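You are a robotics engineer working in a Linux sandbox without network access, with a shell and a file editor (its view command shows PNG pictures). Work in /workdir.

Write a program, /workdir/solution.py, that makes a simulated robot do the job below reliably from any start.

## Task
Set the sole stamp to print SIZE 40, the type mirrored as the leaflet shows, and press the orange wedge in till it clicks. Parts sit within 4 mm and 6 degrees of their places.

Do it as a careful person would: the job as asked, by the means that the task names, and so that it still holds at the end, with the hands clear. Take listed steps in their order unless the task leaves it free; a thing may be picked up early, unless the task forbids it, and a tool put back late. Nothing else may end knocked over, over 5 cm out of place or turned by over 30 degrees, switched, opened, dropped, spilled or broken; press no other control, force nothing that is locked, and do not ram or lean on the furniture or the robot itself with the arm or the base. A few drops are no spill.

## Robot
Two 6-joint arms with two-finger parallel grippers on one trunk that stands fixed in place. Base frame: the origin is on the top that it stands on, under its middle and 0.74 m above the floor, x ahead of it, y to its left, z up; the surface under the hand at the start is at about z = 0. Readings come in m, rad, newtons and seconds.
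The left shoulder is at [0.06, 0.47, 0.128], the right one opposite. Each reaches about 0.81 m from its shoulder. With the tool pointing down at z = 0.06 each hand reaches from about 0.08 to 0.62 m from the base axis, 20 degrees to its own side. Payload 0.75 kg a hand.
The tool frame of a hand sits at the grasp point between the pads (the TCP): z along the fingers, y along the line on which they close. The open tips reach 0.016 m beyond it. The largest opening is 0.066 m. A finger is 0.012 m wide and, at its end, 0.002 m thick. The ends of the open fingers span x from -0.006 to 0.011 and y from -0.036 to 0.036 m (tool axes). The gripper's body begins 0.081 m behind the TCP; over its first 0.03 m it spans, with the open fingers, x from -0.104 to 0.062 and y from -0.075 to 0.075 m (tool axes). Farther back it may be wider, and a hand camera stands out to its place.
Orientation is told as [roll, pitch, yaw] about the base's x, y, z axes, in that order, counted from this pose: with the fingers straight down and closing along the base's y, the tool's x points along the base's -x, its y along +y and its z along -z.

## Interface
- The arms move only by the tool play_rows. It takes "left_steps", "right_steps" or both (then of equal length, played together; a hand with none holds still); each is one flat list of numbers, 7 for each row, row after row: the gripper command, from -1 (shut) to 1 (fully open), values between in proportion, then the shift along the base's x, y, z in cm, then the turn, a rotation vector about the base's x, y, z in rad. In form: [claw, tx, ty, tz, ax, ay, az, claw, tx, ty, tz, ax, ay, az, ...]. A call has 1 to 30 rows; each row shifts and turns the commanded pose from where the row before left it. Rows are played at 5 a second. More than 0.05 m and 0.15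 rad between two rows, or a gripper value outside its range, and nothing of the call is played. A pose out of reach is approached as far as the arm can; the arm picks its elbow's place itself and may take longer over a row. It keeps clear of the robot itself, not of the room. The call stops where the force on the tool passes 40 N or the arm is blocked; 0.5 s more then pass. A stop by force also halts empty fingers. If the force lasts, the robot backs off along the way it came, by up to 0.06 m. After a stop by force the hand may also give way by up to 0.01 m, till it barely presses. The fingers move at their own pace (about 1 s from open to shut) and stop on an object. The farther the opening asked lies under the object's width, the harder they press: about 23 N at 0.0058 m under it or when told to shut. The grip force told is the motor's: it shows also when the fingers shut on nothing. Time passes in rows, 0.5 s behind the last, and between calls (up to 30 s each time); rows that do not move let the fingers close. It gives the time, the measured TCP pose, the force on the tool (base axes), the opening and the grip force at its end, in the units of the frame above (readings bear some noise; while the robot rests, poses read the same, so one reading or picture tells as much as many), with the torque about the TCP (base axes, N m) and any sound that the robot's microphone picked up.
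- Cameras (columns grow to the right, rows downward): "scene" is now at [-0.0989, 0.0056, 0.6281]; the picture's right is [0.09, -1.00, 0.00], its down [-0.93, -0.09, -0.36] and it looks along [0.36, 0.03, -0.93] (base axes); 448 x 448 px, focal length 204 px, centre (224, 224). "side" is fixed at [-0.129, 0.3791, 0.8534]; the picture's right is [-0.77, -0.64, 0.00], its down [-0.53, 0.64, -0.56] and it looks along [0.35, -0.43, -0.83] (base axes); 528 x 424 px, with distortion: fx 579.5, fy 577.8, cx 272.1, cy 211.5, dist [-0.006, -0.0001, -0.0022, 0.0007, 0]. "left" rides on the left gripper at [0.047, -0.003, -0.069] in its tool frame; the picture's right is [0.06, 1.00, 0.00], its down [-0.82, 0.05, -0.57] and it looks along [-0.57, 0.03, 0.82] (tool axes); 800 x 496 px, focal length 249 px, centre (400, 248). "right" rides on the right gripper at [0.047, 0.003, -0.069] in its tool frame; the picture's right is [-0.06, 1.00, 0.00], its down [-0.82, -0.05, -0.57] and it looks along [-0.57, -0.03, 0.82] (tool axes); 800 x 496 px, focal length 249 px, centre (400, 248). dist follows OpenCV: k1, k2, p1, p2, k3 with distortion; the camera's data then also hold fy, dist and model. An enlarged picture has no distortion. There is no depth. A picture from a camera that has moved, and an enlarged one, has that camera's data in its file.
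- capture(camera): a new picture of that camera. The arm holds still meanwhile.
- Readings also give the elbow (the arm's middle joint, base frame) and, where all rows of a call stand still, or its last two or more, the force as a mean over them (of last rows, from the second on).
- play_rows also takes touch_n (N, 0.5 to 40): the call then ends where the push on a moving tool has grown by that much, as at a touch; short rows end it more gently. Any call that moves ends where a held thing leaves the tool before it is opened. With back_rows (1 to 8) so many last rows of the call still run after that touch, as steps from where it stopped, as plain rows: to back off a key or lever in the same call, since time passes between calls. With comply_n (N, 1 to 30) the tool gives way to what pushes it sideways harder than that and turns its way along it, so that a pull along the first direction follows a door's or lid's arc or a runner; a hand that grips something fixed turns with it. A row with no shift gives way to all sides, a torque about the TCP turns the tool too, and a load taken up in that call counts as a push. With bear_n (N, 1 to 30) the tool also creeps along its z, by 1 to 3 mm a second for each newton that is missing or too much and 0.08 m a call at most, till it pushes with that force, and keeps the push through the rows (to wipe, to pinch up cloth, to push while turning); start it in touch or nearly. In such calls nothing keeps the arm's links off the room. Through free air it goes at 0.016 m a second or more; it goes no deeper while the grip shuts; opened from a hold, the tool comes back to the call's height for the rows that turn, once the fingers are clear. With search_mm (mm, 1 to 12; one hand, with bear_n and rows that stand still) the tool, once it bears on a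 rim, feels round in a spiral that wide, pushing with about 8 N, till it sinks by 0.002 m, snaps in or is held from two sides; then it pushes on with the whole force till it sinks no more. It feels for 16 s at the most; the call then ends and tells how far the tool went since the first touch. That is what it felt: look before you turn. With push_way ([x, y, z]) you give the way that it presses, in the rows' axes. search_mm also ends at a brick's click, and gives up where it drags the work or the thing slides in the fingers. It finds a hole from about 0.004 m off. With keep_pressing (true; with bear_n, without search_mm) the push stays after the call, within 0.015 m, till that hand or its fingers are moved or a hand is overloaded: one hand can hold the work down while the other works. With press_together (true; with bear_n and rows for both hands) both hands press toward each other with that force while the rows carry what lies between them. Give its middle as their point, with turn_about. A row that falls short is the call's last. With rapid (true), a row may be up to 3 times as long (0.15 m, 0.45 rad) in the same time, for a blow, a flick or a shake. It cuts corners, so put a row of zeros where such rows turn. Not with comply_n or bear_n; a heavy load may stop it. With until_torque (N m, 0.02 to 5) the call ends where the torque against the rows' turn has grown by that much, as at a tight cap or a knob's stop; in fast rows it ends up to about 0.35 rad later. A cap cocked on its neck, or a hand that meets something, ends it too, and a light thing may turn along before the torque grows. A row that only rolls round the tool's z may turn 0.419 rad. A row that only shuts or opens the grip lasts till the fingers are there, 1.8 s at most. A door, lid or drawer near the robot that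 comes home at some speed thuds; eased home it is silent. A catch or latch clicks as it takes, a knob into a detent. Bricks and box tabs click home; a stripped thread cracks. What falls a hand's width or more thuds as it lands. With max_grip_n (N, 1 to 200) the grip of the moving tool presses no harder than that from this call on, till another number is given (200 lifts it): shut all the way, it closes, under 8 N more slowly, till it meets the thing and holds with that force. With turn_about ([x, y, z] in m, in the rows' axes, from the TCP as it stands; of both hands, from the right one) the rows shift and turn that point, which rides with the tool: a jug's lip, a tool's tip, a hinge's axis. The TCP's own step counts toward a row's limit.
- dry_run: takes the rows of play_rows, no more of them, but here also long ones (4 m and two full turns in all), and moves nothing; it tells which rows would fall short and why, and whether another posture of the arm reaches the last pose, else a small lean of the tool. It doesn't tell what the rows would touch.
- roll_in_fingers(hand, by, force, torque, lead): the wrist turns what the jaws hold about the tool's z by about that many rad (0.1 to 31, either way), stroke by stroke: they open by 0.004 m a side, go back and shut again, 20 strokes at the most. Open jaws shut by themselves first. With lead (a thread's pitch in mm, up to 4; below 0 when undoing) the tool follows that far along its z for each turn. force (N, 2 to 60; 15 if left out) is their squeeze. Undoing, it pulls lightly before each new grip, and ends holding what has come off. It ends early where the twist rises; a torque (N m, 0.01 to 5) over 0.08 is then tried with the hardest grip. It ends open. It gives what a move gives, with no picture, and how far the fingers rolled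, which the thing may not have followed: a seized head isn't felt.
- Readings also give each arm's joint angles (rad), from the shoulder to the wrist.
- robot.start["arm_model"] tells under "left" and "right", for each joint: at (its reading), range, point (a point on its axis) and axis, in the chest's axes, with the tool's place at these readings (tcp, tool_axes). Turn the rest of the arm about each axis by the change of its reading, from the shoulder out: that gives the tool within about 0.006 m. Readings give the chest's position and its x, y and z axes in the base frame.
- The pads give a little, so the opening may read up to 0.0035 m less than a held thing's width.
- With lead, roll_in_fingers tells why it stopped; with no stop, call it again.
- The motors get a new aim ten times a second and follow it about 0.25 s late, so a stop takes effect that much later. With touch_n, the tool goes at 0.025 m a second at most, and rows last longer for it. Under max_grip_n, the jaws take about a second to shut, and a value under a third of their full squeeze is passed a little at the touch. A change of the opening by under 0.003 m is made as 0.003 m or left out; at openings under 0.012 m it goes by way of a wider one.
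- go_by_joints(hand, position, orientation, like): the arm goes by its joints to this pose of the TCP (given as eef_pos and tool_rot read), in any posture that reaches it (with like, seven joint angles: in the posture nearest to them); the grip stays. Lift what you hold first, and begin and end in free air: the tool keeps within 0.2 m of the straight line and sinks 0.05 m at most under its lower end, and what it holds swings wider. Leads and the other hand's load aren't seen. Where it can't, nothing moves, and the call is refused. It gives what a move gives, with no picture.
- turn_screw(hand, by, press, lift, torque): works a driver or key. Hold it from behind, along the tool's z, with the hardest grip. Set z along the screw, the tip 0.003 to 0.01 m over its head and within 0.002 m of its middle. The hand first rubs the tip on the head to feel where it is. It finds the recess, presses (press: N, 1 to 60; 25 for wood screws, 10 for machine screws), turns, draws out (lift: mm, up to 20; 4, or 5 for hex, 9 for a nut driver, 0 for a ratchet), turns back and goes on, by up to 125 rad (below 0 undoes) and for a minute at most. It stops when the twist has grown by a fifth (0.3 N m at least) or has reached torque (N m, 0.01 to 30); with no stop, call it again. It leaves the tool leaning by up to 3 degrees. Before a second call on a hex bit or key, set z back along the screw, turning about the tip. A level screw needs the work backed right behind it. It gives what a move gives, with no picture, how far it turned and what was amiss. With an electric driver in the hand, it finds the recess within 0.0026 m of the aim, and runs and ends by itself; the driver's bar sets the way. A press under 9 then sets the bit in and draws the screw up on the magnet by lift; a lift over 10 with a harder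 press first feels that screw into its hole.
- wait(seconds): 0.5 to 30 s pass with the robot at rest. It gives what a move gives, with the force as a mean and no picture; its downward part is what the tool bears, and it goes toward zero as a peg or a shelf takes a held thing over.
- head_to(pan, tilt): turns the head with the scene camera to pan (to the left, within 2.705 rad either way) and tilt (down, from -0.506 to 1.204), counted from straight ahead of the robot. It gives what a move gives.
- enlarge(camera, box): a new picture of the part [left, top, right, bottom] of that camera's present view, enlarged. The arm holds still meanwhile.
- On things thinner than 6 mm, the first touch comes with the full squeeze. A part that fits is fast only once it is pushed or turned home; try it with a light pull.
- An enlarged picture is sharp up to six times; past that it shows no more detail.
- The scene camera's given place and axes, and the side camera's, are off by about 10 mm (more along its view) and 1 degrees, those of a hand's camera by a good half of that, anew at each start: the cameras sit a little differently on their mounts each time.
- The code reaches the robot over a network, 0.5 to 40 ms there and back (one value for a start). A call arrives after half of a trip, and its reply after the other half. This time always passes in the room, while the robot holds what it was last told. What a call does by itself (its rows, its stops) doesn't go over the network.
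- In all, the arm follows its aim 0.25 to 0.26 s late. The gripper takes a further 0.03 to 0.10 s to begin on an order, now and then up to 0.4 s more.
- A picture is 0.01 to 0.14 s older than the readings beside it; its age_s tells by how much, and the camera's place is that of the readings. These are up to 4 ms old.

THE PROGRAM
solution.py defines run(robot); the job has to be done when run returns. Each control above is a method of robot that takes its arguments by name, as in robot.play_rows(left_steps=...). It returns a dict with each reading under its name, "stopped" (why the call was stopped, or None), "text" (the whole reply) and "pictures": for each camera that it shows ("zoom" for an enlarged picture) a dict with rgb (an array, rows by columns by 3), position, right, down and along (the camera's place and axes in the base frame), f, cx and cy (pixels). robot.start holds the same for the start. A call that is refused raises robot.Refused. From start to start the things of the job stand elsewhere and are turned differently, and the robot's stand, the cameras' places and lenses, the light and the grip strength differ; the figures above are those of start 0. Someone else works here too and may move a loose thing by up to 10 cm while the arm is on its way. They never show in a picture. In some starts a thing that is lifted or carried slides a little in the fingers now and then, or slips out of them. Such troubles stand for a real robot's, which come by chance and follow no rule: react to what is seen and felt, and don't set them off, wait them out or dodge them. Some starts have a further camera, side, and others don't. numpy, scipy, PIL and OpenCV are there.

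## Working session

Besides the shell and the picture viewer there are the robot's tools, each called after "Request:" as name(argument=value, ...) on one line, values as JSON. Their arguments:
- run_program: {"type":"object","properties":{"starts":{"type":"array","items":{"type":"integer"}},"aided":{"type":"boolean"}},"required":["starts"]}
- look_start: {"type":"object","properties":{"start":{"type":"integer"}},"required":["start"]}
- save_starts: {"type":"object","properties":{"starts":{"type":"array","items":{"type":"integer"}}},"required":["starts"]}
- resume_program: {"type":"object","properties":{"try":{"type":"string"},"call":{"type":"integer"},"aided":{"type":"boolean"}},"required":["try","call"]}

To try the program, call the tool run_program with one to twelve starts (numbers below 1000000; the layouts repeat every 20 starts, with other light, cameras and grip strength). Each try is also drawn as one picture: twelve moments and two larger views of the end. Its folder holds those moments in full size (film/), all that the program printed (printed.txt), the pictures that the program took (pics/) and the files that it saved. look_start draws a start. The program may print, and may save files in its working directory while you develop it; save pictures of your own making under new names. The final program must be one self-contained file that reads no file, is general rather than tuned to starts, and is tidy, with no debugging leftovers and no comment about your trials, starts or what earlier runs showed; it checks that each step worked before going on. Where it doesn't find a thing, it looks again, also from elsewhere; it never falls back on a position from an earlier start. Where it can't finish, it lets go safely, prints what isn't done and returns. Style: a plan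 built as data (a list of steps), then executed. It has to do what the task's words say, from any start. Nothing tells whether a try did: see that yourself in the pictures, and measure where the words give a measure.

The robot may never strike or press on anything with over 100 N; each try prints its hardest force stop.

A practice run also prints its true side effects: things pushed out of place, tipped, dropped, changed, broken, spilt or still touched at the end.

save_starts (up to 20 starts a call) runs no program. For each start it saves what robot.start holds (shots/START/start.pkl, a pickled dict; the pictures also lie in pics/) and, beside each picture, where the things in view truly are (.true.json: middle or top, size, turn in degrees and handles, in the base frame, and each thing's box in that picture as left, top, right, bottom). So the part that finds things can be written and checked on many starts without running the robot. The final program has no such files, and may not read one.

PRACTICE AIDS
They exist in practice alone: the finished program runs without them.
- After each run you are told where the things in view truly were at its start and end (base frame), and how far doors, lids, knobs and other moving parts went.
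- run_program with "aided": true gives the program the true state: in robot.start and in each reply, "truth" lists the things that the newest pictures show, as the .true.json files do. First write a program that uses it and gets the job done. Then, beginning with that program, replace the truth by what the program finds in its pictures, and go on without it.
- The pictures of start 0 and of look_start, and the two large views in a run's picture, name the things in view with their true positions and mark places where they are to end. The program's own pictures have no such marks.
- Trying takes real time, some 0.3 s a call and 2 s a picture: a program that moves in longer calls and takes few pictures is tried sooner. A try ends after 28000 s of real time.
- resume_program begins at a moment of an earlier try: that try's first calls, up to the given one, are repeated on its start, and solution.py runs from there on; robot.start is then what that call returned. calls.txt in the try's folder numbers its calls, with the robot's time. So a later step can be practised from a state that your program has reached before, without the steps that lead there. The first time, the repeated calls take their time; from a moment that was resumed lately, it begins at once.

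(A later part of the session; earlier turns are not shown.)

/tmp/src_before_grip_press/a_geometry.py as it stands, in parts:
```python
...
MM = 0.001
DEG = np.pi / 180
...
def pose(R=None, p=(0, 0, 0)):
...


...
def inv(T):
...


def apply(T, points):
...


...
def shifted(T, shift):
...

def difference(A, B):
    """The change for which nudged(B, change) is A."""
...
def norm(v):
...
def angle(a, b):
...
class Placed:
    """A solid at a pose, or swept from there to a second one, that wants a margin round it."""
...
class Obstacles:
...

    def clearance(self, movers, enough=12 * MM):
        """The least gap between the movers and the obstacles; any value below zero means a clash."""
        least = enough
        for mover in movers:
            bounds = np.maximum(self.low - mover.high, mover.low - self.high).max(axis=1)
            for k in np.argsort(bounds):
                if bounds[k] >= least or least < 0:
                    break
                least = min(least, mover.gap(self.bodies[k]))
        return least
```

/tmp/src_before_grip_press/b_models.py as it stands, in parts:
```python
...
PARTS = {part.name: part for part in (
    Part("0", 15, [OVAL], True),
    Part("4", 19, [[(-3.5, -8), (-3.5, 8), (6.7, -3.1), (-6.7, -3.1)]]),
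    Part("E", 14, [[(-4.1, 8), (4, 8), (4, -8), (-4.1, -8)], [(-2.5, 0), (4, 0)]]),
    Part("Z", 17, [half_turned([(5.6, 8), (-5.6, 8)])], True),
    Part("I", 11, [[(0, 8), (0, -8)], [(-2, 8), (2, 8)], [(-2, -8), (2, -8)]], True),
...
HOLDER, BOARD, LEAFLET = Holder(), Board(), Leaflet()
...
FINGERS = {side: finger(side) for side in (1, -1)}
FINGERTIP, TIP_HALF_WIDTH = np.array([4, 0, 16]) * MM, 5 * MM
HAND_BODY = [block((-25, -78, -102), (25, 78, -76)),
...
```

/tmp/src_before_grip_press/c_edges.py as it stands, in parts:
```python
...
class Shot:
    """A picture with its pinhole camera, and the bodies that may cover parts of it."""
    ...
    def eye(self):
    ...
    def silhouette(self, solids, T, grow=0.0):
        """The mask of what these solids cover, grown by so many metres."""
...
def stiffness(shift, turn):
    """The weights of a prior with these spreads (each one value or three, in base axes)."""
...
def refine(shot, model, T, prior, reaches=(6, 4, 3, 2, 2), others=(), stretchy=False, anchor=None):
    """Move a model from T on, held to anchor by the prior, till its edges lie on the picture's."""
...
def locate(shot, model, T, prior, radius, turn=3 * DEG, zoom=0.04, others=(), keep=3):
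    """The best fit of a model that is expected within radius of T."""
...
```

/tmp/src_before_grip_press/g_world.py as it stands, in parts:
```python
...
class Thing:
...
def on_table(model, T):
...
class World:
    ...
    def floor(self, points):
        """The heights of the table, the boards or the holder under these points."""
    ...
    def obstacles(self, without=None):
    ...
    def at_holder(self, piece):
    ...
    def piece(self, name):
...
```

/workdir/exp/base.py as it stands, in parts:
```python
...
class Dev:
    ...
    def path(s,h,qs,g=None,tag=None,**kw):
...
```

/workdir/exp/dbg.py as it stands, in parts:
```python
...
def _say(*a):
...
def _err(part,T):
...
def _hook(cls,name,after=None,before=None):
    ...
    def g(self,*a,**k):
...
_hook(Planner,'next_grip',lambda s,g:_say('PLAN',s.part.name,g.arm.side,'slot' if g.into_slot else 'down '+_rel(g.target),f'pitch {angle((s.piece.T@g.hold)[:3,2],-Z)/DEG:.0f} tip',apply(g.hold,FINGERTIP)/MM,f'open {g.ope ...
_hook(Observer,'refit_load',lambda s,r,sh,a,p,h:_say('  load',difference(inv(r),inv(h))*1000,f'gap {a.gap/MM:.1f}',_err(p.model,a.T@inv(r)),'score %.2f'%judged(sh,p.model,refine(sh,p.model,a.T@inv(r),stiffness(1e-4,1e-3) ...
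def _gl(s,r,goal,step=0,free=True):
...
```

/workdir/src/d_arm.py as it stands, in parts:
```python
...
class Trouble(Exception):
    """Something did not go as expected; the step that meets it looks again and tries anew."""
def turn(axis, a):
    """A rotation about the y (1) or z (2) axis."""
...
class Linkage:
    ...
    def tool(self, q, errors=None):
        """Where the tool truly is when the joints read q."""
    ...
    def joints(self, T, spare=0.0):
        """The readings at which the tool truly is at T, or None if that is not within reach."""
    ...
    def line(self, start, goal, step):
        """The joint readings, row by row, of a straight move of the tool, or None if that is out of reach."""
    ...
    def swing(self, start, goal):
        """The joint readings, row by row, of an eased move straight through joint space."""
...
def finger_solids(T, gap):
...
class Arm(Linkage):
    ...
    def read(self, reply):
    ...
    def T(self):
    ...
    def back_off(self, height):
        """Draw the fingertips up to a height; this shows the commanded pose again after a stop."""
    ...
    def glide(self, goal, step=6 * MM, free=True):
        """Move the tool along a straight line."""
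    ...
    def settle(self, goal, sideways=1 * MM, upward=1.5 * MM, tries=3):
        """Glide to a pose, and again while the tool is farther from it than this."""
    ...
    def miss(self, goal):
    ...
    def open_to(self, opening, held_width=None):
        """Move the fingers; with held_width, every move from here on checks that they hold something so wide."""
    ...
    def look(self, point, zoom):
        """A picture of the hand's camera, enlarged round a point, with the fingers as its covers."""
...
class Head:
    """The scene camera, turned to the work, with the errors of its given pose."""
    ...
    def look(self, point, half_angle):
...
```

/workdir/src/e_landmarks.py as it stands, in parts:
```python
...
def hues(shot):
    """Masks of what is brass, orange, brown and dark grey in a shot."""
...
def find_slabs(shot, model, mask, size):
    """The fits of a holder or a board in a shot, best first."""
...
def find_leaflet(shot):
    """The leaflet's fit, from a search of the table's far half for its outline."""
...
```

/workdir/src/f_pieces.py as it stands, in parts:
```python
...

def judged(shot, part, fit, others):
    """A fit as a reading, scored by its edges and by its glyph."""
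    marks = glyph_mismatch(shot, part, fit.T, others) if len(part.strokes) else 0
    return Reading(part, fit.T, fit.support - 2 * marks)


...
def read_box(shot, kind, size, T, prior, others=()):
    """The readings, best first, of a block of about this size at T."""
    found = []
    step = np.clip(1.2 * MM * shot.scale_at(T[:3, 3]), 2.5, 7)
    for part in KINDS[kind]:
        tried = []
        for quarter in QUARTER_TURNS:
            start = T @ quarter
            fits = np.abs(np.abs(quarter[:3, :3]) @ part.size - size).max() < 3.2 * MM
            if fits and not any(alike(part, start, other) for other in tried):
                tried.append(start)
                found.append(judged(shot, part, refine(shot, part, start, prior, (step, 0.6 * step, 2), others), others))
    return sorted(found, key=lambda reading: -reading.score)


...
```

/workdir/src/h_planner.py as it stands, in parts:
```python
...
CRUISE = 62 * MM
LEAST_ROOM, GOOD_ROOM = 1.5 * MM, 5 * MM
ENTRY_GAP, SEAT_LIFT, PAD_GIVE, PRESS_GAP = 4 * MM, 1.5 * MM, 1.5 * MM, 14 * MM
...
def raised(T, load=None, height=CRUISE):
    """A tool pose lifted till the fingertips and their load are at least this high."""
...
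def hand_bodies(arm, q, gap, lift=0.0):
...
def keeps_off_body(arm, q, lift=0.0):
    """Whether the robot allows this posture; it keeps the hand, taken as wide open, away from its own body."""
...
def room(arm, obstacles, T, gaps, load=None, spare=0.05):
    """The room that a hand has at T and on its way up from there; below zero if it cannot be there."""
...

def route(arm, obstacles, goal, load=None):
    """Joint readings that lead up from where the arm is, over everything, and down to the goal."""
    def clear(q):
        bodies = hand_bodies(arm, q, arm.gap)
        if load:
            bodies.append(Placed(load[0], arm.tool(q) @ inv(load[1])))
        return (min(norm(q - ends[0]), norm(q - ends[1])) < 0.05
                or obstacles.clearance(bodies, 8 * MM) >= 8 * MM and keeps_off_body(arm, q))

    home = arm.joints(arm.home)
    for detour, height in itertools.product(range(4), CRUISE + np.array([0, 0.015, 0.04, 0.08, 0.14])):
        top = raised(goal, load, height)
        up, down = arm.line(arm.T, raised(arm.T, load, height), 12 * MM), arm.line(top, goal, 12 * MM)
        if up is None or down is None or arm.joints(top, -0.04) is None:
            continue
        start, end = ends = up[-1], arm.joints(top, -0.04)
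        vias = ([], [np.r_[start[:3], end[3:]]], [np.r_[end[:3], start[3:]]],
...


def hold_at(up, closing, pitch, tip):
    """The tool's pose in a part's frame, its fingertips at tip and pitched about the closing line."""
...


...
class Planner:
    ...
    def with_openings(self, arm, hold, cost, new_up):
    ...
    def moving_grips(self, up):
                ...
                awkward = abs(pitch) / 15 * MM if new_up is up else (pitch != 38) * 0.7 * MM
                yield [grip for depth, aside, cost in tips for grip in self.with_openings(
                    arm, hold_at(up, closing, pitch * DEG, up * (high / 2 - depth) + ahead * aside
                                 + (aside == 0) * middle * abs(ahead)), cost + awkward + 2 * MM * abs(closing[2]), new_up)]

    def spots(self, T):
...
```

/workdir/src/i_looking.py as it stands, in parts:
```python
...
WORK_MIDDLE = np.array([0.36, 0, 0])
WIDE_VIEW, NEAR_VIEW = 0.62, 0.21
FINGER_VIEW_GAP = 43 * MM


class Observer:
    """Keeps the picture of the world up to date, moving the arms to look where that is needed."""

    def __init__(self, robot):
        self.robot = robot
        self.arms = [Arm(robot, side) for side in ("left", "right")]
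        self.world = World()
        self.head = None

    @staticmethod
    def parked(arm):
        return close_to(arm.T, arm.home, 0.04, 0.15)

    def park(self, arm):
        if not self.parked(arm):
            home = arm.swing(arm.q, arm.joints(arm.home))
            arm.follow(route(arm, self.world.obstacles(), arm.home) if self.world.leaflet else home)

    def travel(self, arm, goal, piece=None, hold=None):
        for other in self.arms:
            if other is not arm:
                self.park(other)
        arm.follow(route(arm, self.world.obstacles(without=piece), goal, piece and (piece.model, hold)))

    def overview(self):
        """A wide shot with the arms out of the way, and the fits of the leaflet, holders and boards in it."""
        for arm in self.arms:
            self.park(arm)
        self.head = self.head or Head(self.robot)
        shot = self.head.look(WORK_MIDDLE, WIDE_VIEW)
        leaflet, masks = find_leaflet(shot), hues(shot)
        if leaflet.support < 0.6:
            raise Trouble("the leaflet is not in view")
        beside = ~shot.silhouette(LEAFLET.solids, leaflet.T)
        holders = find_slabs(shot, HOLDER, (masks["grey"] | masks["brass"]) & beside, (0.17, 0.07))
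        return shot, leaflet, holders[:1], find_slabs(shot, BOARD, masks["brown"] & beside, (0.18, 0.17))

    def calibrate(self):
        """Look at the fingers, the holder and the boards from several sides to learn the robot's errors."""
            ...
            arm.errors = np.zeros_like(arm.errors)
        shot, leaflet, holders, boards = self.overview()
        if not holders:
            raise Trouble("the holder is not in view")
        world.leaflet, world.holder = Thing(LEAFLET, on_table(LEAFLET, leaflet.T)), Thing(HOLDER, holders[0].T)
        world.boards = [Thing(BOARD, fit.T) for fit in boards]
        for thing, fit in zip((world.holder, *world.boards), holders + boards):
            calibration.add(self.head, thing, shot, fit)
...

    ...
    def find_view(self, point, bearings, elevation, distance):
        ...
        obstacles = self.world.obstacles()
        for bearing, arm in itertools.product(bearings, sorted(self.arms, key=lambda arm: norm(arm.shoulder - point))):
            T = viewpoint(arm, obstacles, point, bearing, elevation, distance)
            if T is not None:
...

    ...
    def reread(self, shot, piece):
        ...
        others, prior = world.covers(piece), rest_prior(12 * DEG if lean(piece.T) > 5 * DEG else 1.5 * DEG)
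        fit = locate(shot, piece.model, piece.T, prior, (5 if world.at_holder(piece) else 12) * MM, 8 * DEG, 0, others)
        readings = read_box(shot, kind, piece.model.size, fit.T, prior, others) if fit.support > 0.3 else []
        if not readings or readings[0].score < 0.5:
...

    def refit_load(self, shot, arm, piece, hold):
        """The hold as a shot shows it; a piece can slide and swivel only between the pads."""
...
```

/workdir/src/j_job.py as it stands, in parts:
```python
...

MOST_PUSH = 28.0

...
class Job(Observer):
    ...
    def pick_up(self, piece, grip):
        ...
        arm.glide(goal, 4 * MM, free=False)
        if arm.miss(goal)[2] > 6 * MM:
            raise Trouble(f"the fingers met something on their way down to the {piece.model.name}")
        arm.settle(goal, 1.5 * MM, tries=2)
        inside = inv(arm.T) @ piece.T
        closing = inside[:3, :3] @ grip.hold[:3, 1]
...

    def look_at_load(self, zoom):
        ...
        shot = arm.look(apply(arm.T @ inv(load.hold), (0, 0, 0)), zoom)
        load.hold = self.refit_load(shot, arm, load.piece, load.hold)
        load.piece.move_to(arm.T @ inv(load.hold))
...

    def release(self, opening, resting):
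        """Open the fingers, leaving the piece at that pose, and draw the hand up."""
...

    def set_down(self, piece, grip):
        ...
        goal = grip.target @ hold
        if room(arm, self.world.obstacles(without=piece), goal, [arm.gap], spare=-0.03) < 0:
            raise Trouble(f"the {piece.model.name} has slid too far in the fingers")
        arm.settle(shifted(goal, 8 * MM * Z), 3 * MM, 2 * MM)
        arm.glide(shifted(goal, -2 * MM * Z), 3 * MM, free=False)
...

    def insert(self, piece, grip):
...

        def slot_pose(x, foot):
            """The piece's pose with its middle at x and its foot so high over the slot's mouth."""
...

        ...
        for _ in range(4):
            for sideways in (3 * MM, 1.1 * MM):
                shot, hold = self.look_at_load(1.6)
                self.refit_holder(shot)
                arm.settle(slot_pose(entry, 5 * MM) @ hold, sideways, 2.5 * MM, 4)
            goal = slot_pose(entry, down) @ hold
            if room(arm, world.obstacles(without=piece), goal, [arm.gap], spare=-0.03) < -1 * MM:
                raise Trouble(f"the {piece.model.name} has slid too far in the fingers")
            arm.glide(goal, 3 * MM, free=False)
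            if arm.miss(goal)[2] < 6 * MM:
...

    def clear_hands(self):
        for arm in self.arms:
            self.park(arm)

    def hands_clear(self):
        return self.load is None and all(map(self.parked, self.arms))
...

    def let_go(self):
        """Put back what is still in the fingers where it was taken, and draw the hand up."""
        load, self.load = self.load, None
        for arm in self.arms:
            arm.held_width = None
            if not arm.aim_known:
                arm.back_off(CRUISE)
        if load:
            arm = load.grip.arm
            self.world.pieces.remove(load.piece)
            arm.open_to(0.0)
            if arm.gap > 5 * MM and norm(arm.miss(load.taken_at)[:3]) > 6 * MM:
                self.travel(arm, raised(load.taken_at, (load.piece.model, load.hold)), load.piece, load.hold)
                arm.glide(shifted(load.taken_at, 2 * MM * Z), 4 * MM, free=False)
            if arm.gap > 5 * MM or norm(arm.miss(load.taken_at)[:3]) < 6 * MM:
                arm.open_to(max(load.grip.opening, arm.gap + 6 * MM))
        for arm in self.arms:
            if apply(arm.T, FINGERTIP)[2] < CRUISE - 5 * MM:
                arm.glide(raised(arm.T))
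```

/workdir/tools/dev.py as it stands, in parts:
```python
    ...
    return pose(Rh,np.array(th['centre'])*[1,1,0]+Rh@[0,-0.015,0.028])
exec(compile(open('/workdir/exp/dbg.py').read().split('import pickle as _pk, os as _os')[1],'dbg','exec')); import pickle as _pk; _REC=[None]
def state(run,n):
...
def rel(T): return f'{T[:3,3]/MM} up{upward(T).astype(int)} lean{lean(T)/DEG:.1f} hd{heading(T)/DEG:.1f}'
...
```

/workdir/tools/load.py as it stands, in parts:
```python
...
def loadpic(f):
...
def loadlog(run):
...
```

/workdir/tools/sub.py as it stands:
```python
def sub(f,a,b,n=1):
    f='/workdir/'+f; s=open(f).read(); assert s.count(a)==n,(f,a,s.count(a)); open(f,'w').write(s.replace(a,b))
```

View /tmp/a.png

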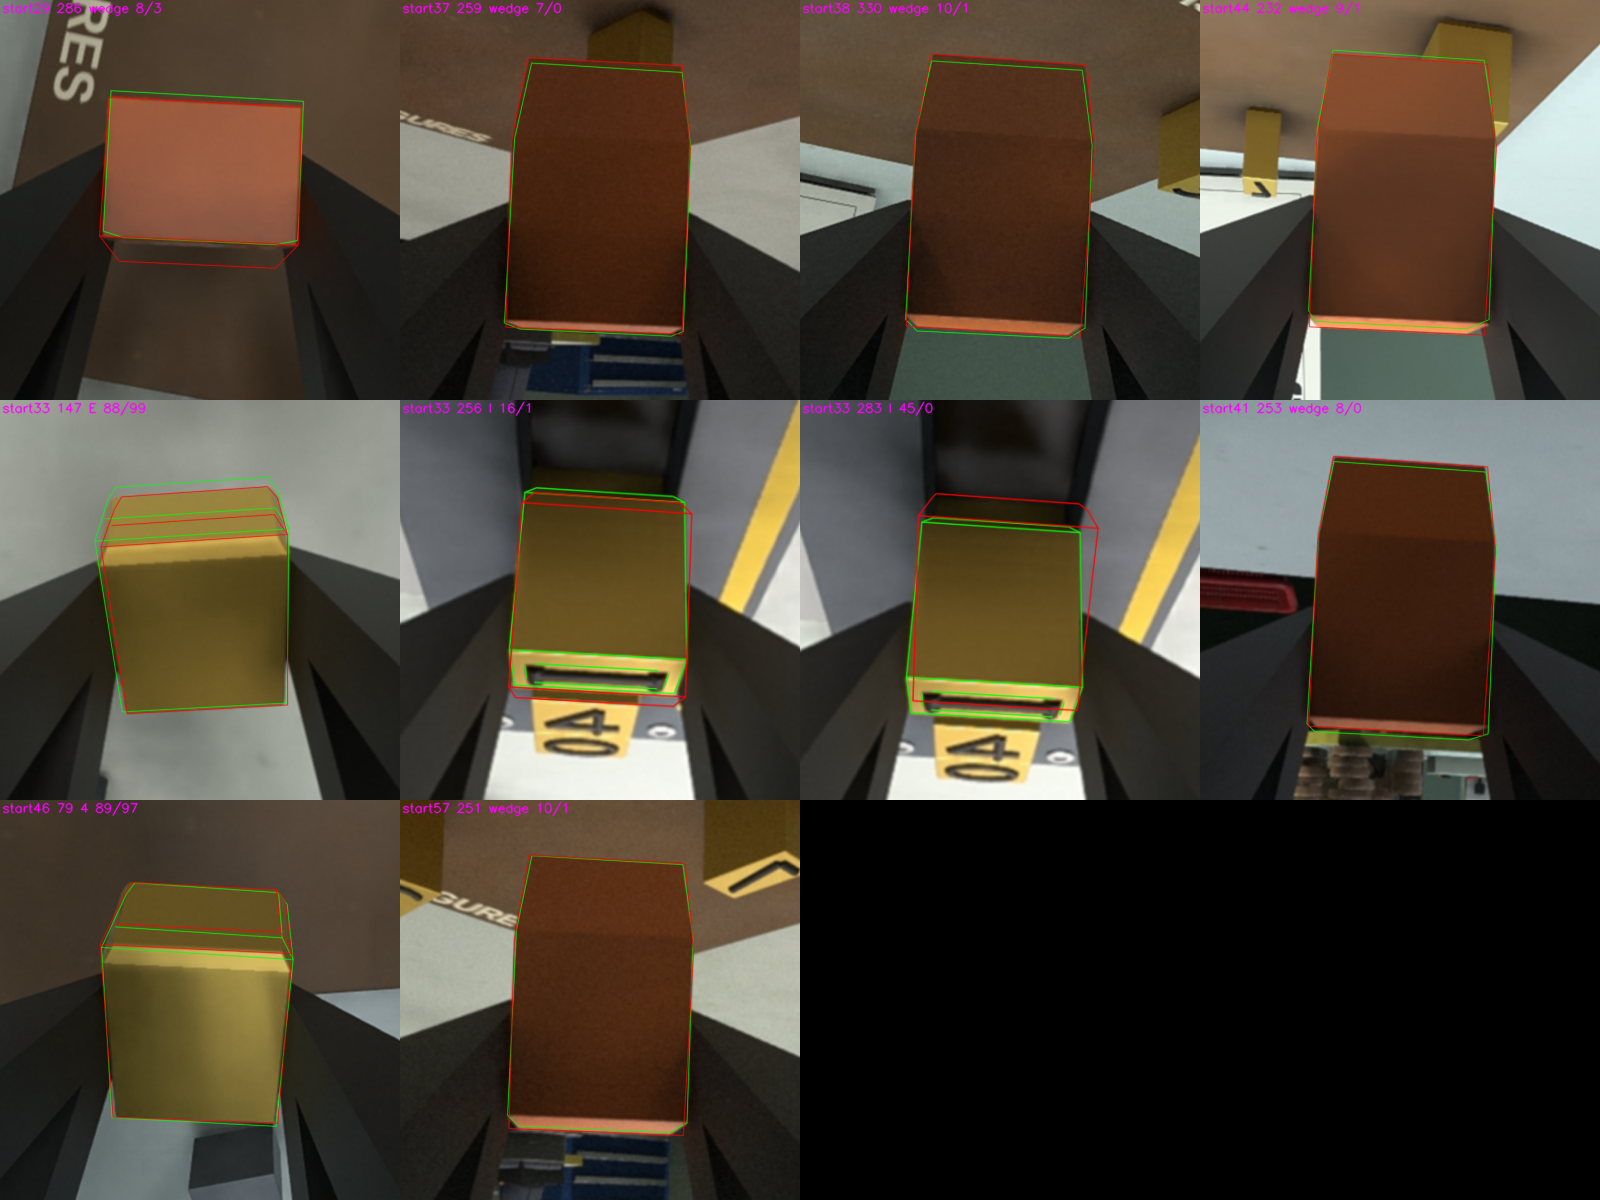

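```bash
cd /workdir && cat > /tmp/e.py <<'E'
s=open('src/i_looking.py').read()
a=s.index('    def refit_load(')
s=s[:a]+'''    @staticmethod
    def refit_load(shot, tool, part, hold):
        """The hold as a shot shows it; a part often slides between the pads, but seldom swivels."""
        def prior(swivel):
            spread = stiffness((4 * MM, 0.6 * MM, 3 * MM), (1 * DEG, swivel, 1 * DEG))
            return spread @ np.kron(np.eye(2), tool[:3, :3].T)

        def best_of(fits):
            return max((judged(shot, part, fit) for fit in fits), key=lambda reading: reading.score)

        held, pivot = tool @ inv(hold), tool @ pose(p=FINGERTIP)
        best = best_of([refine(shot, part, held, prior(2 * DEG)), locate(shot, part, held, prior(2 * DEG), 6 * MM, 0, 0)])
        if best.score < 0.5:
            starts = [pivot @ pose(turn(1, swivel * DEG)) @ inv(pivot) @ held for swivel in (0, 15, -15, 30, -30, 50, -50)]
            swivelled = best_of(locate(shot, part, start, prior(8 * DEG), 6 * MM, 0, 0) for start in starts)
            best = swivelled if swivelled.score > best.score + 0.33 else best
        if best.score < 0.25:
            raise Trouble(f"the {part.name} was not made out between the fingers")
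        return inv(best.T) @ tool
'''
open('src/i_looking.py','w').write(s)
import sys; sys.path.insert(0,'tools')
from sub import sub
sub('src/f_pieces.py','def judged(shot, part, fit, others):','def judged(shot, part, fit, others=()):')
sub('src/j_job.py','self.refit_load(shot, arm, load.piece, load.hold)','self.refit_load(shot, arm.T, load.piece.model, load.hold)')
E
python3 /tmp/e.py; cat > tools/loadtest.py <<'E'
exec(open('/workdir/tools/dev.py').read())
D=[d for f in sorted(glob.glob('data/0*.pkl')) for d in pickle.load(open(f,'rb'))]
NAME={'Z':'letter z','S':'letter s','E':'letter e','I':'letter i','4':'figure four','0':'figure nought','spacer':'type spacer','wedge':'lock wedge'}
E=[]
for d in D:
    t=[t for t in d['truth'] if t['name'].startswith(NAME[d['name']])]
    if not t or 'new' not in d: continue
    t=t[0]; part=PARTS[d['name']]
    sh=Shot(loadpic(d['file']),d['camera'],[(s,F,0.7*MM) for s,F in finger_solids(d['T'],d['gap'])])
    try: h=Observer.refit_load(sh,d['T'],part,d['hold'])
    except Trouble as e: print(d['run'],d['n'],e); continue
    A,B=d['T']@inv(d['new']),d['T']@inv(h); ea,eb=[angle(T[:3,2],Z)/DEG-t['tilt'] for T in (A,B)]
    sc=judged(sh,part,refine(sh,part,B,stiffness(1e-4,1e-3),(2,))).score
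    E.append((ea,eb,sc))
    if abs(eb)>4 or norm(A[:3,3]-B[:3,3])>0.9*MM or sc<0.45: print(d['run'],d['n'],d['name'],f'tilt err {ea:.1f} -> {eb:.1f} score {sc:.2f}',(A[:3,3]-t['centre'])/MM,(B[:3,3]-t['centre'])/MM)
E=np.array(E); print(len(E),np.sqrt((E[:,:2]**2).mean(0)),np.percentile(np.abs(E[:,:2]),90,axis=0))
E
python3 tools/loadtest.py
```

```text
016_start29 286 wedge tilt err 4.8 -> 0.0 score 0.89 [-0.24 -3.51  1.18] [-0.48 -1.6   0.44]
016_start38 228 I tilt err 0.1 -> -6.6 score 0.47 [-1.27 -6.14  1.56] [-2.19 -6.53  3.04]
024_start33 119 spacer tilt err 1.9 -> 1.1 score 0.75 [ 4.76  1.47 -1.72] [3.98 0.68 0.59]
024_start33 147 E tilt err -10.7 -> -10.7 score 0.67 [ 3.38  1.75 -1.01] [ 3.38  1.75 -1.  ]
024_start33 256 I tilt err 14.8 -> -0.0 score 0.34 [ 5.84 -0.29  2.42] [ 4.1  -1.01 -1.07]
024_start33 283 I tilt err 44.6 -> 1.0 score 0.36 [7.37 0.67 0.38] [ 2.92 -0.96 -0.3 ]
024_start46 79 4 tilt err -8.2 -> -8.2 score 0.64 [ 2.6  -3.03  0.28] [ 2.66 -3.05  0.3 ]
024_start59 184 I tilt err -0.5 -> -0.6 score 0.39 [-0.71 -6.07 -0.7 ] [-0.81 -5.9  -0.54]
024_start64 162 Z tilt err 0.3 -> -2.4 score 0.64 [-3.84 -0.25  0.46] [-3.68  0.04 -1.28]
312 [3.02 1.05] [0.94 0.95]
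```

```bash
cd /workdir && cat > /tmp/e.py <<'E'
import sys; sys.path.insert(0,'tools')
from sub import sub
sub('src/a_geometry.py','''    def clearance(self, movers, enough=12 * MM):
        """The least gap between the movers and the obstacles; any value below zero means a clash."""''',
'''    def clearance(self, movers, enough=12 * MM, too_little=0.0):
        """The least gap between the movers and the obstacles, exact between the two limits."""''')
sub('src/a_geometry.py','least or least < 0:','least or least < too_little:')
s=open('src/h_planner.py').read()
a=s.index('def route('); b=s.index('def hold_at(')
s=s[:a]+'''class NoWay(Trouble):
    pass


def route(arm, obstacles, goal, load=None):
    """Joint readings that lead up from where the arm is, over everything, and down to the goal.

    Where the arm stands too near something to have such a way, one that draws away from it will do.
    """
    def clearance(q, too_little):
        carried = [Placed(load[0], arm.tool(q) @ inv(load[1]))] if load else []
        return obstacles.clearance(hand_bodies(arm, q, arm.gap) + carried, WAY_ROOM, too_little)

    def clear(q):
        needed = min(at_start + 0.05 * norm(q - start), WAY_ROOM)
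        return (min(norm(q - start), norm(q - end)) < 0.05
                or clearance(q, needed) >= needed and keeps_off_body(arm, q))

    home, heights = arm.joints(arm.home), CRUISE + np.array([0, 0.015, 0.04, 0.08, 0.14])
    for cramped, detour, height in itertools.product((False, True), range(4), heights):
        top = raised(goal, load, height)
        up, down = arm.line(arm.T, raised(arm.T, load, height), 12 * MM), arm.line(top, goal, 12 * MM)
        if up is None and cramped and height == CRUISE:
            up = [arm.q]
        if up is None or down is None or arm.joints(top, -0.04) is None:
            continue
        start, end = up[-1], arm.joints(top, -0.04)
        at_start = clearance(start, -1.0) - 3 * MM if cramped else WAY_ROOM
        vias = ([], [np.r_[start[:3], end[3:]]], [np.r_[end[:3], start[3:]]],
                [np.r_[home[:5], start[5]], np.r_[home[:5], end[5]]])[detour]
        over = [q for a, b in itertools.pairwise([start, *vias, end]) for q in arm.swing(a, b)]
        if all(map(clear, over)):
            return up + over + down
    raise NoWay(f"no free way for the {arm.side} arm")


'''+s[b:]
s=s.replace('LEAST_ROOM, GOOD_ROOM = 1.5 * MM, 5 * MM','LEAST_ROOM, GOOD_ROOM, WAY_ROOM = 1.5 * MM, 5 * MM, 8 * MM')
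open('src/h_planner.py','w').write(s)

sub('src/d_arm.py','''    def __init__(self, robot):
        self.robot = robot
        robot.head_to(pan=0.0, tilt=1.0)''','''    def __init__(self, robot, pan, tilt):
        self.robot = robot
        robot.head_to(pan=pan, tilt=tilt)''')
sub('src/i_looking.py','''FINGER_VIEW_GAP = 43 * MM
''','''HEAD_TURNS = ((0.0, 1.0), (0.15, 1.12), (-0.15, 0.9))
FINGER_VIEW_GAP = 43 * MM
''')
sub('src/i_looking.py','''        self.head = None
''','''        self.head = None
        self.calibrations = 0
''')
sub('src/i_looking.py','''arm.home) if self.world.leaflet else home)
''','''arm.home) if self.world.holder else home)

    def clear_hands(self):
        for arm in self.arms:
            self.park(arm)
''')
sub('src/j_job.py','''    def clear_hands(self):
        for arm in self.arms:
            self.park(arm)

''','')
s=open('src/i_looking.py').read()
a=s.index('    def overview('); b=s.index('    def calibrate(')
s=s[:a]+'''    def overview(self):
        """Find the leaflet in a wide shot; gives the shot and the fits of the holder and the boards in it."""
        shot = self.head.look(WORK_MIDDLE, WIDE_VIEW)
        leaflet, masks = find_leaflet(shot), hues(shot)
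        if leaflet.support > 0.55:
            self.world.leaflet = Thing(LEAFLET, on_table(LEAFLET, leaflet.T))
        elif not self.world.leaflet:
            raise Trouble("the leaflet is not in view")
        beside = ~shot.silhouette(LEAFLET.solids, self.world.leaflet.T)
        holders = find_slabs(shot, HOLDER, (masks["grey"] | masks["brass"]) & beside, (0.17, 0.07))
        return shot, holders[:1], find_slabs(shot, BOARD, masks["brown"] & beside, (0.18, 0.17))

'''+s[b:]
open('src/i_looking.py','w').write(s)
sub('src/i_looking.py','''        for arm in self.arms:
            arm.errors = np.zeros_like(arm.errors)
        shot, leaflet, holders, boards = self.overview()
''','''        self.clear_hands()
        for arm in self.arms:
            arm.errors = np.zeros_like(arm.errors)
        self.head = Head(self.robot, *HEAD_TURNS[self.calibrations % len(HEAD_TURNS)])
        self.calibrations += 1
        shot, holders, boards = self.overview()
''')
sub('src/i_looking.py','''        world.leaflet, world.holder = Thing(LEAFLET, on_table(LEAFLET, leaflet.T)), Thing(HOLDER, holders[0].T)
        world.boards = [Thing(BOARD, fit.T) for fit in boards]
''','''        world.holder, world.boards = Thing(HOLDER, holders[0].T), [Thing(BOARD, fit.T) for fit in boards]
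''')
sub('src/i_looking.py','''        shot, leaflet, holders, boards = self.overview()
        world.leaflet.T = on_table(LEAFLET, leaflet.T)
''','''        self.clear_hands()
        shot, holders, boards = self.overview()
''')
sub('src/j_job.py','''    def release(self''','''    def make_sure_of_room(self, goal, least):
        arm, piece = self.load.grip.arm, self.load.piece
        if room(arm, self.world.obstacles(without=piece), goal, [arm.gap], spare=-0.03) < least:
            raise Trouble(f"the {piece.model.name} has slid too far in the fingers")

    def release(self''')
sub('src/j_job.py','''        if room(arm, self.world.obstacles(without=piece), goal, [arm.gap], spare=-0.03) < 0:
            raise Trouble(f"the {piece.model.name} has slid too far in the fingers")
        arm.settle(''','''        self.make_sure_of_room(goal, 0.0)
        arm.settle(''')
sub('src/j_job.py','''                arm.settle(slot_pose(entry, 5 * MM) @ hold, sideways, 2.5 * MM, 4)
            goal = slot_pose(entry, down) @ hold
            if room(arm, world.obstacles(without=piece), goal, [arm.gap], spare=-0.03) < -1 * MM:
                raise Trouble(f"the {piece.model.name} has slid too far in the fingers")
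''','''                goal = slot_pose(entry, down) @ hold
                self.make_sure_of_room(goal, -1 * MM - (sideways > 2 * MM) * 1.5 * MM)
                arm.settle(slot_pose(entry, 5 * MM) @ hold, sideways, 2.5 * MM, 4)
''')
s=open('src/j_job.py').read()
a=s.index('    def let_go(')
s=s[:a]+'''    def let_go(self):
        """Put back what is still in the fingers, and draw the hands up."""
        for arm in self.arms:
            arm.held_width = None
            if not arm.aim_known:
                arm.back_off(CRUISE)
        if self.load:
            self.put_back(self.load)
        for arm in self.arms:
            if apply(arm.T, FINGERTIP)[2] < CRUISE - 5 * MM:
                arm.glide(raised(arm.T))

    def put_back(self, load):
        """Lower a piece where it was taken or, if no way leads there, where it is; then forget it."""
        arm, piece, goal = load.grip.arm, load.piece, load.taken_at
        arm.open_to(0.0)
        holding, there = arm.gap > 5 * MM, norm(arm.miss(goal)[:3]) < 6 * MM
        if holding and not there:
            try:
                self.travel(arm, raised(goal, (piece.model, load.hold)), piece, load.hold)
            except NoWay:
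                corners = apply(arm.T @ inv(load.hold), piece.model.corners)
                goal = shifted(arm.T, Z * (self.world.floor(corners) - corners[:, 2]).max())
            arm.glide(shifted(goal, 2 * MM * Z), 4 * MM, free=False)
        if holding or there:
            arm.open_to(max(load.grip.opening, arm.gap + 6 * MM))
        self.load = None
        self.world.pieces.remove(piece)
'''
open('src/j_job.py','w').write(s)
sub('exp/dbg.py',"lambda s,r,sh,a,p,h:_say('  load',difference(inv(r),inv(h))*1000,f'gap {a.gap/MM:.1f}',_err(p.model,a.T@inv(r)),'score %.2f'%judged(sh,p.model,refine(sh,p.model,a.T@inv(r),stiffness(1e-4,1e-3),(2,)),()).score))",
"lambda s,r,sh,T,p,h:_say('  load',difference(inv(r),inv(h))*1000,f'gap {s.load.grip.arm.gap/MM:.1f}',_err(p,T@inv(r)),'score %.2f'%judged(sh,p,refine(sh,p,T@inv(r),stiffness(1e-4,1e-3),(2,)),()).score))")
sub('exp/dbg.py',"_hook(Observer,'refit_load',","_rl=Observer.refit_load; Observer.refit_load=lambda s,*a:_rl(*a)\n_hook(Observer,'refit_load',")
E
python3 /tmp/e.py; cat > /tmp/t.py <<'E'
exec(open('/workdir/tools/dev.py').read())
R='runs/024_start33'; L=loadlog(R)
job=state(R,288); arm=job.arms[0]; print(rel(arm.T),arm.q)
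ob=job.world.obstacles(); print(ob.clearance(hand_bodies(arm,arm.q,arm.gap),too_little=-1))
p=route(arm,ob,arm.home); print(np.array([ob.clearance(hand_bodies(arm,q,arm.gap),too_little=-1) for q in p])/MM)
E
python3 /tmp/t.py; grep -n -B3 -A12 TROUBLE runs/024_start59/trace.txt | cut -c1-220; sed -n '/PLAN E/,/TROUBLE/p' runs/024_start33/trace.txt | head -30 | cut -c1-220
```

```text
[344.98  71.57  60.52] up[-1  0  0] lean14.5 hd26.9 [-0.58  0.99  1.05 -1.14  1.91  2.24]
-0.10964170591634646
[-104.96 -102.53  -99.96  -97.18  -94.09  -90.59  -86.58  -81.97  -76.65  -70.51  -63.44  -55.33  -46.08  -35.57  -23.72  -10.45    4.31   12.     12.     12.     12.     12.     12.     12.
   12.     12.     12.     12.     12.     12.     12.     12.     12.     12.     12.     12.     12.     12.     12.     12.     12.     12.     12.     12.     12.     12.     12.  ]
151-[167] examined I [321.2 -61.9  13. ] up[0 0 1] lean0.0 hd58.5 I:z+1=0.86 7:z+1=-0.10 7:z+1=-0.12 moved [ 0.9 -1.4  0.   0.  -0.  -6.8] ERR[-3.8 -4.9  0. ] tilt 0/0 
152-[170]   settled [-0.5  0.9 -2.7 10.1  5.6 -0.2]
153-[171]   contact glide miss [ 1.1 -1.2  7.1 -2.5 -5.9 -0.2] F [ 2.4 -3.9  1.2]
154:[171] TROUBLE the fingers met something on their way down to the I
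155-[171] LETGO None
156-[175] PLAN I left slot pitch 20 tip [1. 0. 3.] open 36 cost 2.2
157-[178] examined I [321.5 -62.5  13. ] up[0 0 1] lean0.0 hd58.5 I:z+1=0.82 7:z+1=0.06 7:z+1=-0.02 moved [ 0.4 -0.6 -0.  -0.   0.   0.2] ERR[-3.5 -5.5  0. ] tilt 0/0 
158-[179]   settled [ 0.2  1.  -2.3  0.1 -1.2  1. ]
159-[180]   contact glide miss [-0.6  0.2 -0.7 -1.4  4.7  0.9] F [ 1.2 -0.7  3.4]
160-[180]   settled [-0.6  0.2 -0.7 -1.4  4.7  0.9]
161-[181]   gap 21.1 asked 0 force 20.8
162-[184]   load [-2.5 -0.2 -0.   2.2 -1.2  1.9] gap 21.1 ERR[-0.7 -6.1 -0.7] tilt 0/1 score 0.39
163-[184]   holder moved [  1.8  -1.1  -0.2  -7.  -10.9  -8.3]
164-[185]   settled [ 0.7 -2.2  0.4  4.8  9.8  3.3]
165-[186]   load [  0.1   0.2  -0.1 -14.1   0.6   0.4] gap 21.1 ERR[-1.5 -6.4 -1.3] tilt 1/1 score 0.54
166-[186]   holder moved [ 0.1 -0.5 -0.3  2.   1.   0.9]
--
208-[217]   kept I moved [0.1 0.  0.1 3.2 3.3 1.2] ERR[-2.  -4.1  0. ] tilt 0/0 inholder [0.1 0.1 1. ] up[0 0 1] lean0.2 hd0.0
209-[217]   kept S moved [ 0.2 -0.2  0.2  3.2  3.3  6.8] ERR[-1.9 -3.8  0. ] tilt 0/0 inholder [0.2 0.3 1.1] up[0 0 1] lean0.2 hd-0.3
210-[217] PLAN wedge left down [296. 204.  25.] up[0 0 1] lean0.0 hd103.8 pitch 44 tip [-3.  0.  9.] open 30 cost 6.6
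211:[219] TROUBLE the wedge is not where it was
212-[219] LETGO None
213-[223]   survey wedge [289.9 257.9  16. ] up[-1  0  0] lean0.0 hd-139.6 wedge:x-1=0.92 wedge:x+1=0.67 wedge:y+1=0.45 True ERR[ 0.9 -3.1  0. ] tilt 90/90
214-[223] CHECK ('0', '4', 'spacer', 'E', 'Z', 'I', 'S')
215-[225]   holder moved [  0.2   0.3   0.1 -12.1   5.3  -0.4]
216-[225]   kept 0 moved [ -0.5  -0.4  -0.2  12.1  -5.4 -11.6] ERR[-2.  -5.6  0.2] tilt 0/0 inholder [-0.2 -0.1  0.6] up[0 0 1] lean0.7 hd0.2
217-[225]   kept 4 moved [-0.1 -0.6 -0.2 12.1 -5.4 -2. ] ERR[-2.7 -4.9  0.2] tilt 0/0 inholder [0.  0.4 0.7] up[0 0 1] lean0.7 hd0.4
218-[225]   kept spacer moved [  0.1  -0.3  -0.3  19.3   3.1 -16.8] ERR[-2.1 -4.6 -0.3] tilt 0/0 inholder [ 0.2  0.1 -0.6] up[0 0 1] lean0.7 hd-0.7
219-[225]   kept E moved [-0.2 -0.3 -0.  12.1 -5.3  2.5] ERR[-2.7 -4.7  0.2] tilt 0/0 inholder [-0.1  0.5  0.9] up[0 0 1] lean0.7 hd0.0
220-[225]   kept Z moved [-0.2 -0.4  0.  12.1 -5.4 -0.6] ERR[-1.7 -4.8  0.2] tilt 0/0 inholder [-0.1  0.3  1. ] up[0 0 1] lean0.7 hd-0.1
221-[225]   kept I moved [-0.1 -0.4  0.1 12.1 -5.3  1.2] ERR[-2.  -4.1  0.2] tilt 0/0 inholder [-0.1  0.5  1.1] up[0 0 1] lean0.7 hd0.1
222-[225]   kept S moved [-0.1 -0.4  0.1 12.1 -5.3  0.9] ERR[-1.8 -3.8  0.2] tilt 0/0 inholder [-0.   0.7  1.2] up[0 0 1] lean0.7 hd-0.3
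223-[225] PLAN wedge left down [284. 240.  25.] up[0 0 1] lean0.0 hd113.1 pitch 38 tip [0.  0.  5.5] open 36 cost 0.1
[132] PLAN E right down [236. -48.   7.] up[-1  0  0] lean0.0 hd-30.3 pitch 15 tip [2.5 0.  1. ] open 36 cost 2.8
[135] TROUBLE the E is not where it was
[138] PLAN E right down [152. -24.   7.] up[1 0 0] lean0.0 hd66.5 pitch 0 tip [-2.5  0.   1. ] open 36 cost 0.5
[141] examined E [153.4 -28.3   8.7] up[1 0 0] lean9.1 hd-85.0 E:x+1=0.77 L:x-1=0.75 L:x+1=0.75 moved [  0.5  -0.6   1.7 158.6  13.9   1.1] ERR[3.4 0.7 1.7] tilt 81/90 
[142]   settled [ 1.1  0.1 -0.9 -8.2 -0.6 -0.2]
[143]   contact glide miss [-0.  -1.  -0.2  1.7  0.9 -1.5] F [0.3 0.5 3.5]
[143]   settled [-0.  -1.  -0.2  1.7  0.9 -1.5]
[144]   gap 21.1 asked 0 force 26.2
[147]   load [ -1.9   0.3   2.3 -11.7 -29.2  -7.6] gap 21.1 ERR[ 3.4  1.7 -1. ] tilt 88/99 score 0.67
[148]   settled [-0.7 -0.6 -0.1  0.2  2.3  0.6]
[149]   contact glide miss [-0.5  0.1  3.4  4.2  1.3  0.4] F [-0.6  0.9  7.5]
[150]   gap 36.0 asked 36 force 0.1
[151] inspect E
[154] examined E [151.2 -25.    7. ] up[-1  0  0] lean0.0 hd76.3 E:x-1=0.66 L:x-1=0.45 L:x-1=0.43 moved [   -0.3    -1.1     0.  -1316.2 -2852.6    -0. ] ERR[3.2 1.  0. ] tilt 90/90 
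[154] PLAN E left down [152. -24.  13.] up[0 0 1] lean0.0 hd-175.1 pitch 44 tip [0. 0. 1.] open 36 cost 2.2
[160] examined E [153.1 -25.4   7. ] up[-1  0  0] lean0.0 hd65.2 E:x-1=0.79 S:x-1=0.64 I:x-1=0.64 moved [ 1.9 -0.4 -0.  -0.  -0.   2.3] ERR[5.1 0.6 0. ] tilt 90/90 
[161]   settled [-0.9  0.6 -0.5 -0.6  5.2 -3.5]
[162]   contact glide miss [ 0.9  0.  -0.2  1.5 -0.6  4.2] F [ 1.7 -0.9  3.5]
[162]   settled [ 0.9  0.  -0.2  1.5 -0.6  4.2]
[163]   gap 21.1 asked 0 force 25.9
[168]   load [ 0.9 -0.1  4.2  9.5 34.1 -1.3] gap 21.1 ERR[ 3.3  0.9 -0.1] tilt 3/4 score 0.60
[169]   settled [ 0.5 -0.1 -0.3 -0.8 -5.9  4.3]
[170]   contact glide miss [-0.1  0.1  2.3 -3.3  2.1 -4.7] F [-5.  11.4  5.4]
[171]   gap 36.0 asked 36 force 0.1
[172] inspect E
[177] examined E [150.7 -23.   13. ] up[0 0 1] lean0.0 hd-175.3 E:z+1=0.84 L:z+1=0.30 E:z+1=0.18 moved [-1.2  0.9  0.   0.  -0.  -3.1] ERR[3.7 2.  0. ] tilt 0/0 
[177] PLAN E left slot pitch 0 tip [1. 0. 3.] open 36 cost 0.2
[182] examined E [151.4 -23.6  13. ] up[0 0 1] lean0.0 hd-175.1 E:z+1=0.79 L:z+1=0.16 E:z+1=0.08 moved [ 0.7 -0.6 -0.  -0.   0.   3. ] ERR[4.4 1.4 0. ] tilt 0/0 
[184]   settled [ 0.3  0.1  0.8  0.7 -3.2 -3.4]
[185]   contact glide miss [ 0.6 -0.2 -0.1 -0.3 -2.7 -5.1] F [ 0.  -2.3  2.2]
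```

```bash
cd /workdir && cat > /tmp/e.py <<'E'
import sys; sys.path.insert(0,'tools')
from sub import sub
sub('src/j_job.py','''        if arm.miss(goal)[2] > 6 * MM:
            raise Trouble(f"the fingers met something on their way down to the {piece.model.name}")
        arm.settle(goal, 1.5 * MM, tries=2)
''','''        if arm.miss(goal)[2] < 6 * MM or arm.force[2] < TOUCH:
            arm.settle(goal, 1.5 * MM, tries=2)
        if arm.miss(goal)[2] > 4.5 * MM:
            raise Trouble(f"the fingers met something on their way down to the {piece.model.name}")
''')
sub('src/j_job.py','MOST_PUSH = 28.0','TOUCH, MOST_PUSH = 6.0, 28.0')
E
python3 /tmp/e.py; cat > /tmp/t.py <<'E'
import glob,pickle,numpy as np
np.set_printoptions(precision=3,suppress=True,linewidth=200)
for f in sorted(glob.glob('runs/0*/log.pkl')):
    try: L=pickle.load(open(f,'rb'))
    except Exception: continue
    k=0; last=None
    for i,e in enumerate(L):
        if e['name']!='play_rows': continue
        side='left' if 'left_steps' in e['kw'] else 'right'; rows=np.array(e['kw'][side+'_steps']).reshape(-1,7)
        if rows[0,0]==-1 and not np.any(np.abs(rows[:,1:])>1e-9) : 
            if last is None or last[0]!=-1: k+=1; g=e
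        last=rows[-1]
        if e['r'].get('stopped') and 'left the tool' in e['r']['stopped']:
            print(f[5:-8],i,'grip no',k,'calls since',i-g['n'],'dt %.1f'%(e['r']['clock']-g['r']['clock']),'from',np.array(g['r'][side+'_eef_pos']),'at',np.array(e['r'][side+'_eef_pos']),len(rows),e['r']['stopped'][:20],[l for l in e['r']['text'].split('\n') if 'heard' in l])
E
python3 /tmp/t.py; awk 'length>118 {print FILENAME":"FNR": "length}' src/*.py
```

```text
008_start6 59 grip no 1 calls since 7 dt 14.5 from [0.42  0.214 0.038] at [ 0.301 -0.037  0.062] 2 stopped in row 1 (le []
010_start5 105 grip no 4 calls since 1 dt 2.2 from [0.192 0.336 0.02 ] at [0.193 0.336 0.055] 12 stopped in row 6 (le []
016_start32 67 grip no 1 calls since 1 dt 3.6 from [0.071 0.257 0.019] at [0.07  0.258 0.08 ] 12 stopped in row 12 (l []
024_start39 162 grip no 6 calls since 1 dt 3.2 from [ 0.322 -0.129  0.043] at [ 0.322 -0.126  0.1  ] 11 stopped in row 11 (r []
024_start57 197 grip no 9 calls since 1 dt 2.0 from [ 0.27  -0.101  0.018] at [ 0.27  -0.101  0.045] 12 stopped in row 6 (ri []
024_start64 68 grip no 2 calls since 2 dt 7.6 from [0.307 0.222 0.039] at [0.338 0.127 0.1  ] 30 stopped in row 18 (l []
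src/f_pieces.py:141: 121
src/h_planner.py:202: 123
src/i_looking.py:196: 119
src/i_looking.py:262: 119
src/i_looking.py:286: 122
src/i_looking.py:288: 123
```

```bash
cd /workdir && cat > /tmp/e.py <<'E'
import sys; sys.path.insert(0,'tools')
from sub import sub
sub('src/b_models.py','FINGERTIP, TIP_HALF_WIDTH = np.array([4, 0, 16]) * MM, 5 * MM','FINGERTIP = np.array([4, 0, 16]) * MM')
sub('src/f_pieces.py','''                found.append(judged(shot, part, refine(shot, part, start, prior, (step, 0.6 * step, 2), others), others))
''','''                fit = refine(shot, part, start, prior, (step, 0.6 * step, 2), others)
                found.append(judged(shot, part, fit, others))
''')
sub('src/h_planner.py','''                yield [grip for depth, aside, cost in tips for grip in self.with_openings(
                    arm, hold_at(up, closing, pitch * DEG, up * (high / 2 - depth) + ahead * aside
                                 + (aside == 0) * middle * abs(ahead)), cost + awkward + 2 * MM * abs(closing[2]), new_up)]
''','''                awkward += 2 * MM * abs(closing[2])
                group = []
                for depth, aside, cost in tips:
                    tip = up * (high / 2 - depth) + (ahead * aside if aside else middle * abs(ahead))
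                    group += self.with_openings(arm, hold_at(up, closing, pitch * DEG, tip), cost + awkward, new_up)
                yield group
''')
sub('src/i_looking.py','''        for bearing, arm in itertools.product(bearings, sorted(self.arms, key=lambda arm: norm(arm.shoulder - point))):
''','''        nearest_first = sorted(self.arms, key=lambda arm: norm(arm.shoulder - point))
        for bearing, arm in itertools.product(bearings, nearest_first):
''')
sub('src/i_looking.py','''        fit = locate(shot, piece.model, piece.T, prior, (5 if world.at_holder(piece) else 12) * MM, 8 * DEG, 0, others)
''','''        radius = 5 * MM if world.at_holder(piece) else 12 * MM
        fit = locate(shot, piece.model, piece.T, prior, radius, 8 * DEG, 0, others)
''')
sub('src/i_looking.py','''        held, pivot = tool @ inv(hold), tool @ pose(p=FINGERTIP)
        best = best_of([refine(shot, part, held, prior(2 * DEG)), locate(shot, part, held, prior(2 * DEG), 6 * MM, 0, 0)])
        if best.score < 0.5:
            starts = [pivot @ pose(turn(1, swivel * DEG)) @ inv(pivot) @ held for swivel in (0, 15, -15, 30, -30, 50, -50)]
            swivelled = best_of(locate(shot, part, start, prior(8 * DEG), 6 * MM, 0, 0) for start in starts)
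''','''        held, pivot, firm, loose = tool @ inv(hold), tool @ pose(p=FINGERTIP), prior(2 * DEG), prior(8 * DEG)
        best = best_of([refine(shot, part, held, firm), locate(shot, part, held, firm, 6 * MM, 0, 0)])
        if best.score < 0.5:
            starts = [pivot @ pose(turn(1, swivel * DEG)) @ inv(pivot) @ held
                      for swivel in (0, 15, -15, 30, -30, 50, -50)]
            swivelled = best_of(locate(shot, part, start, loose, 6 * MM, 0, 0) for start in starts)
''')
sub('src/j_job.py','''            for sideways in (3 * MM, 1.1 * MM):
''','''            for sideways, least_room in ((3 * MM, -2.5 * MM), (1.1 * MM, -1 * MM)):
''')
sub('src/j_job.py','self.make_sure_of_room(goal, -1 * MM - (sideways > 2 * MM) * 1.5 * MM)','self.make_sure_of_room(goal, least_room)')
E
python3 /tmp/e.py; cat src/*.py > /tmp/all.py; python3 - <<'E'
import ast,re,collections
s=open('/tmp/all.py').read(); t=ast.parse(s)
names=collections.Counter(re.findall(r'[A-Za-z_]\w*',s))
for n in ast.walk(t):
    if isinstance(n,(ast.FunctionDef,ast.ClassDef)) and names[n.name]<2: print('unused',n.name)
    if isinstance(n,ast.Name) and isinstance(n.ctx,ast.Store) and names[n.id]<2: print('unused',n.id)
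    if isinstance(n,ast.Attribute) and isinstance(n.ctx,ast.Store) and names[n.attr]<2: print('unused',n.attr)
    if isinstance(n,ast.FunctionDef):
        used={m.id for m in ast.walk(n) if isinstance(m,ast.Name) and isinstance(m.ctx,ast.Load)}
        for a in [a.arg for a in n.args.args]+[m.id for m in ast.walk(n) if isinstance(m,ast.Name) and isinstance(m.ctx,ast.Store)]:
            if a not in used and a not in('self','_'): print('unused local',n.name,a)
E
tools/build.sh e6
```

```text
unused local lines eye
unused local lines eye
unused local camera q
unused LIGHT
2357 solution.py
```

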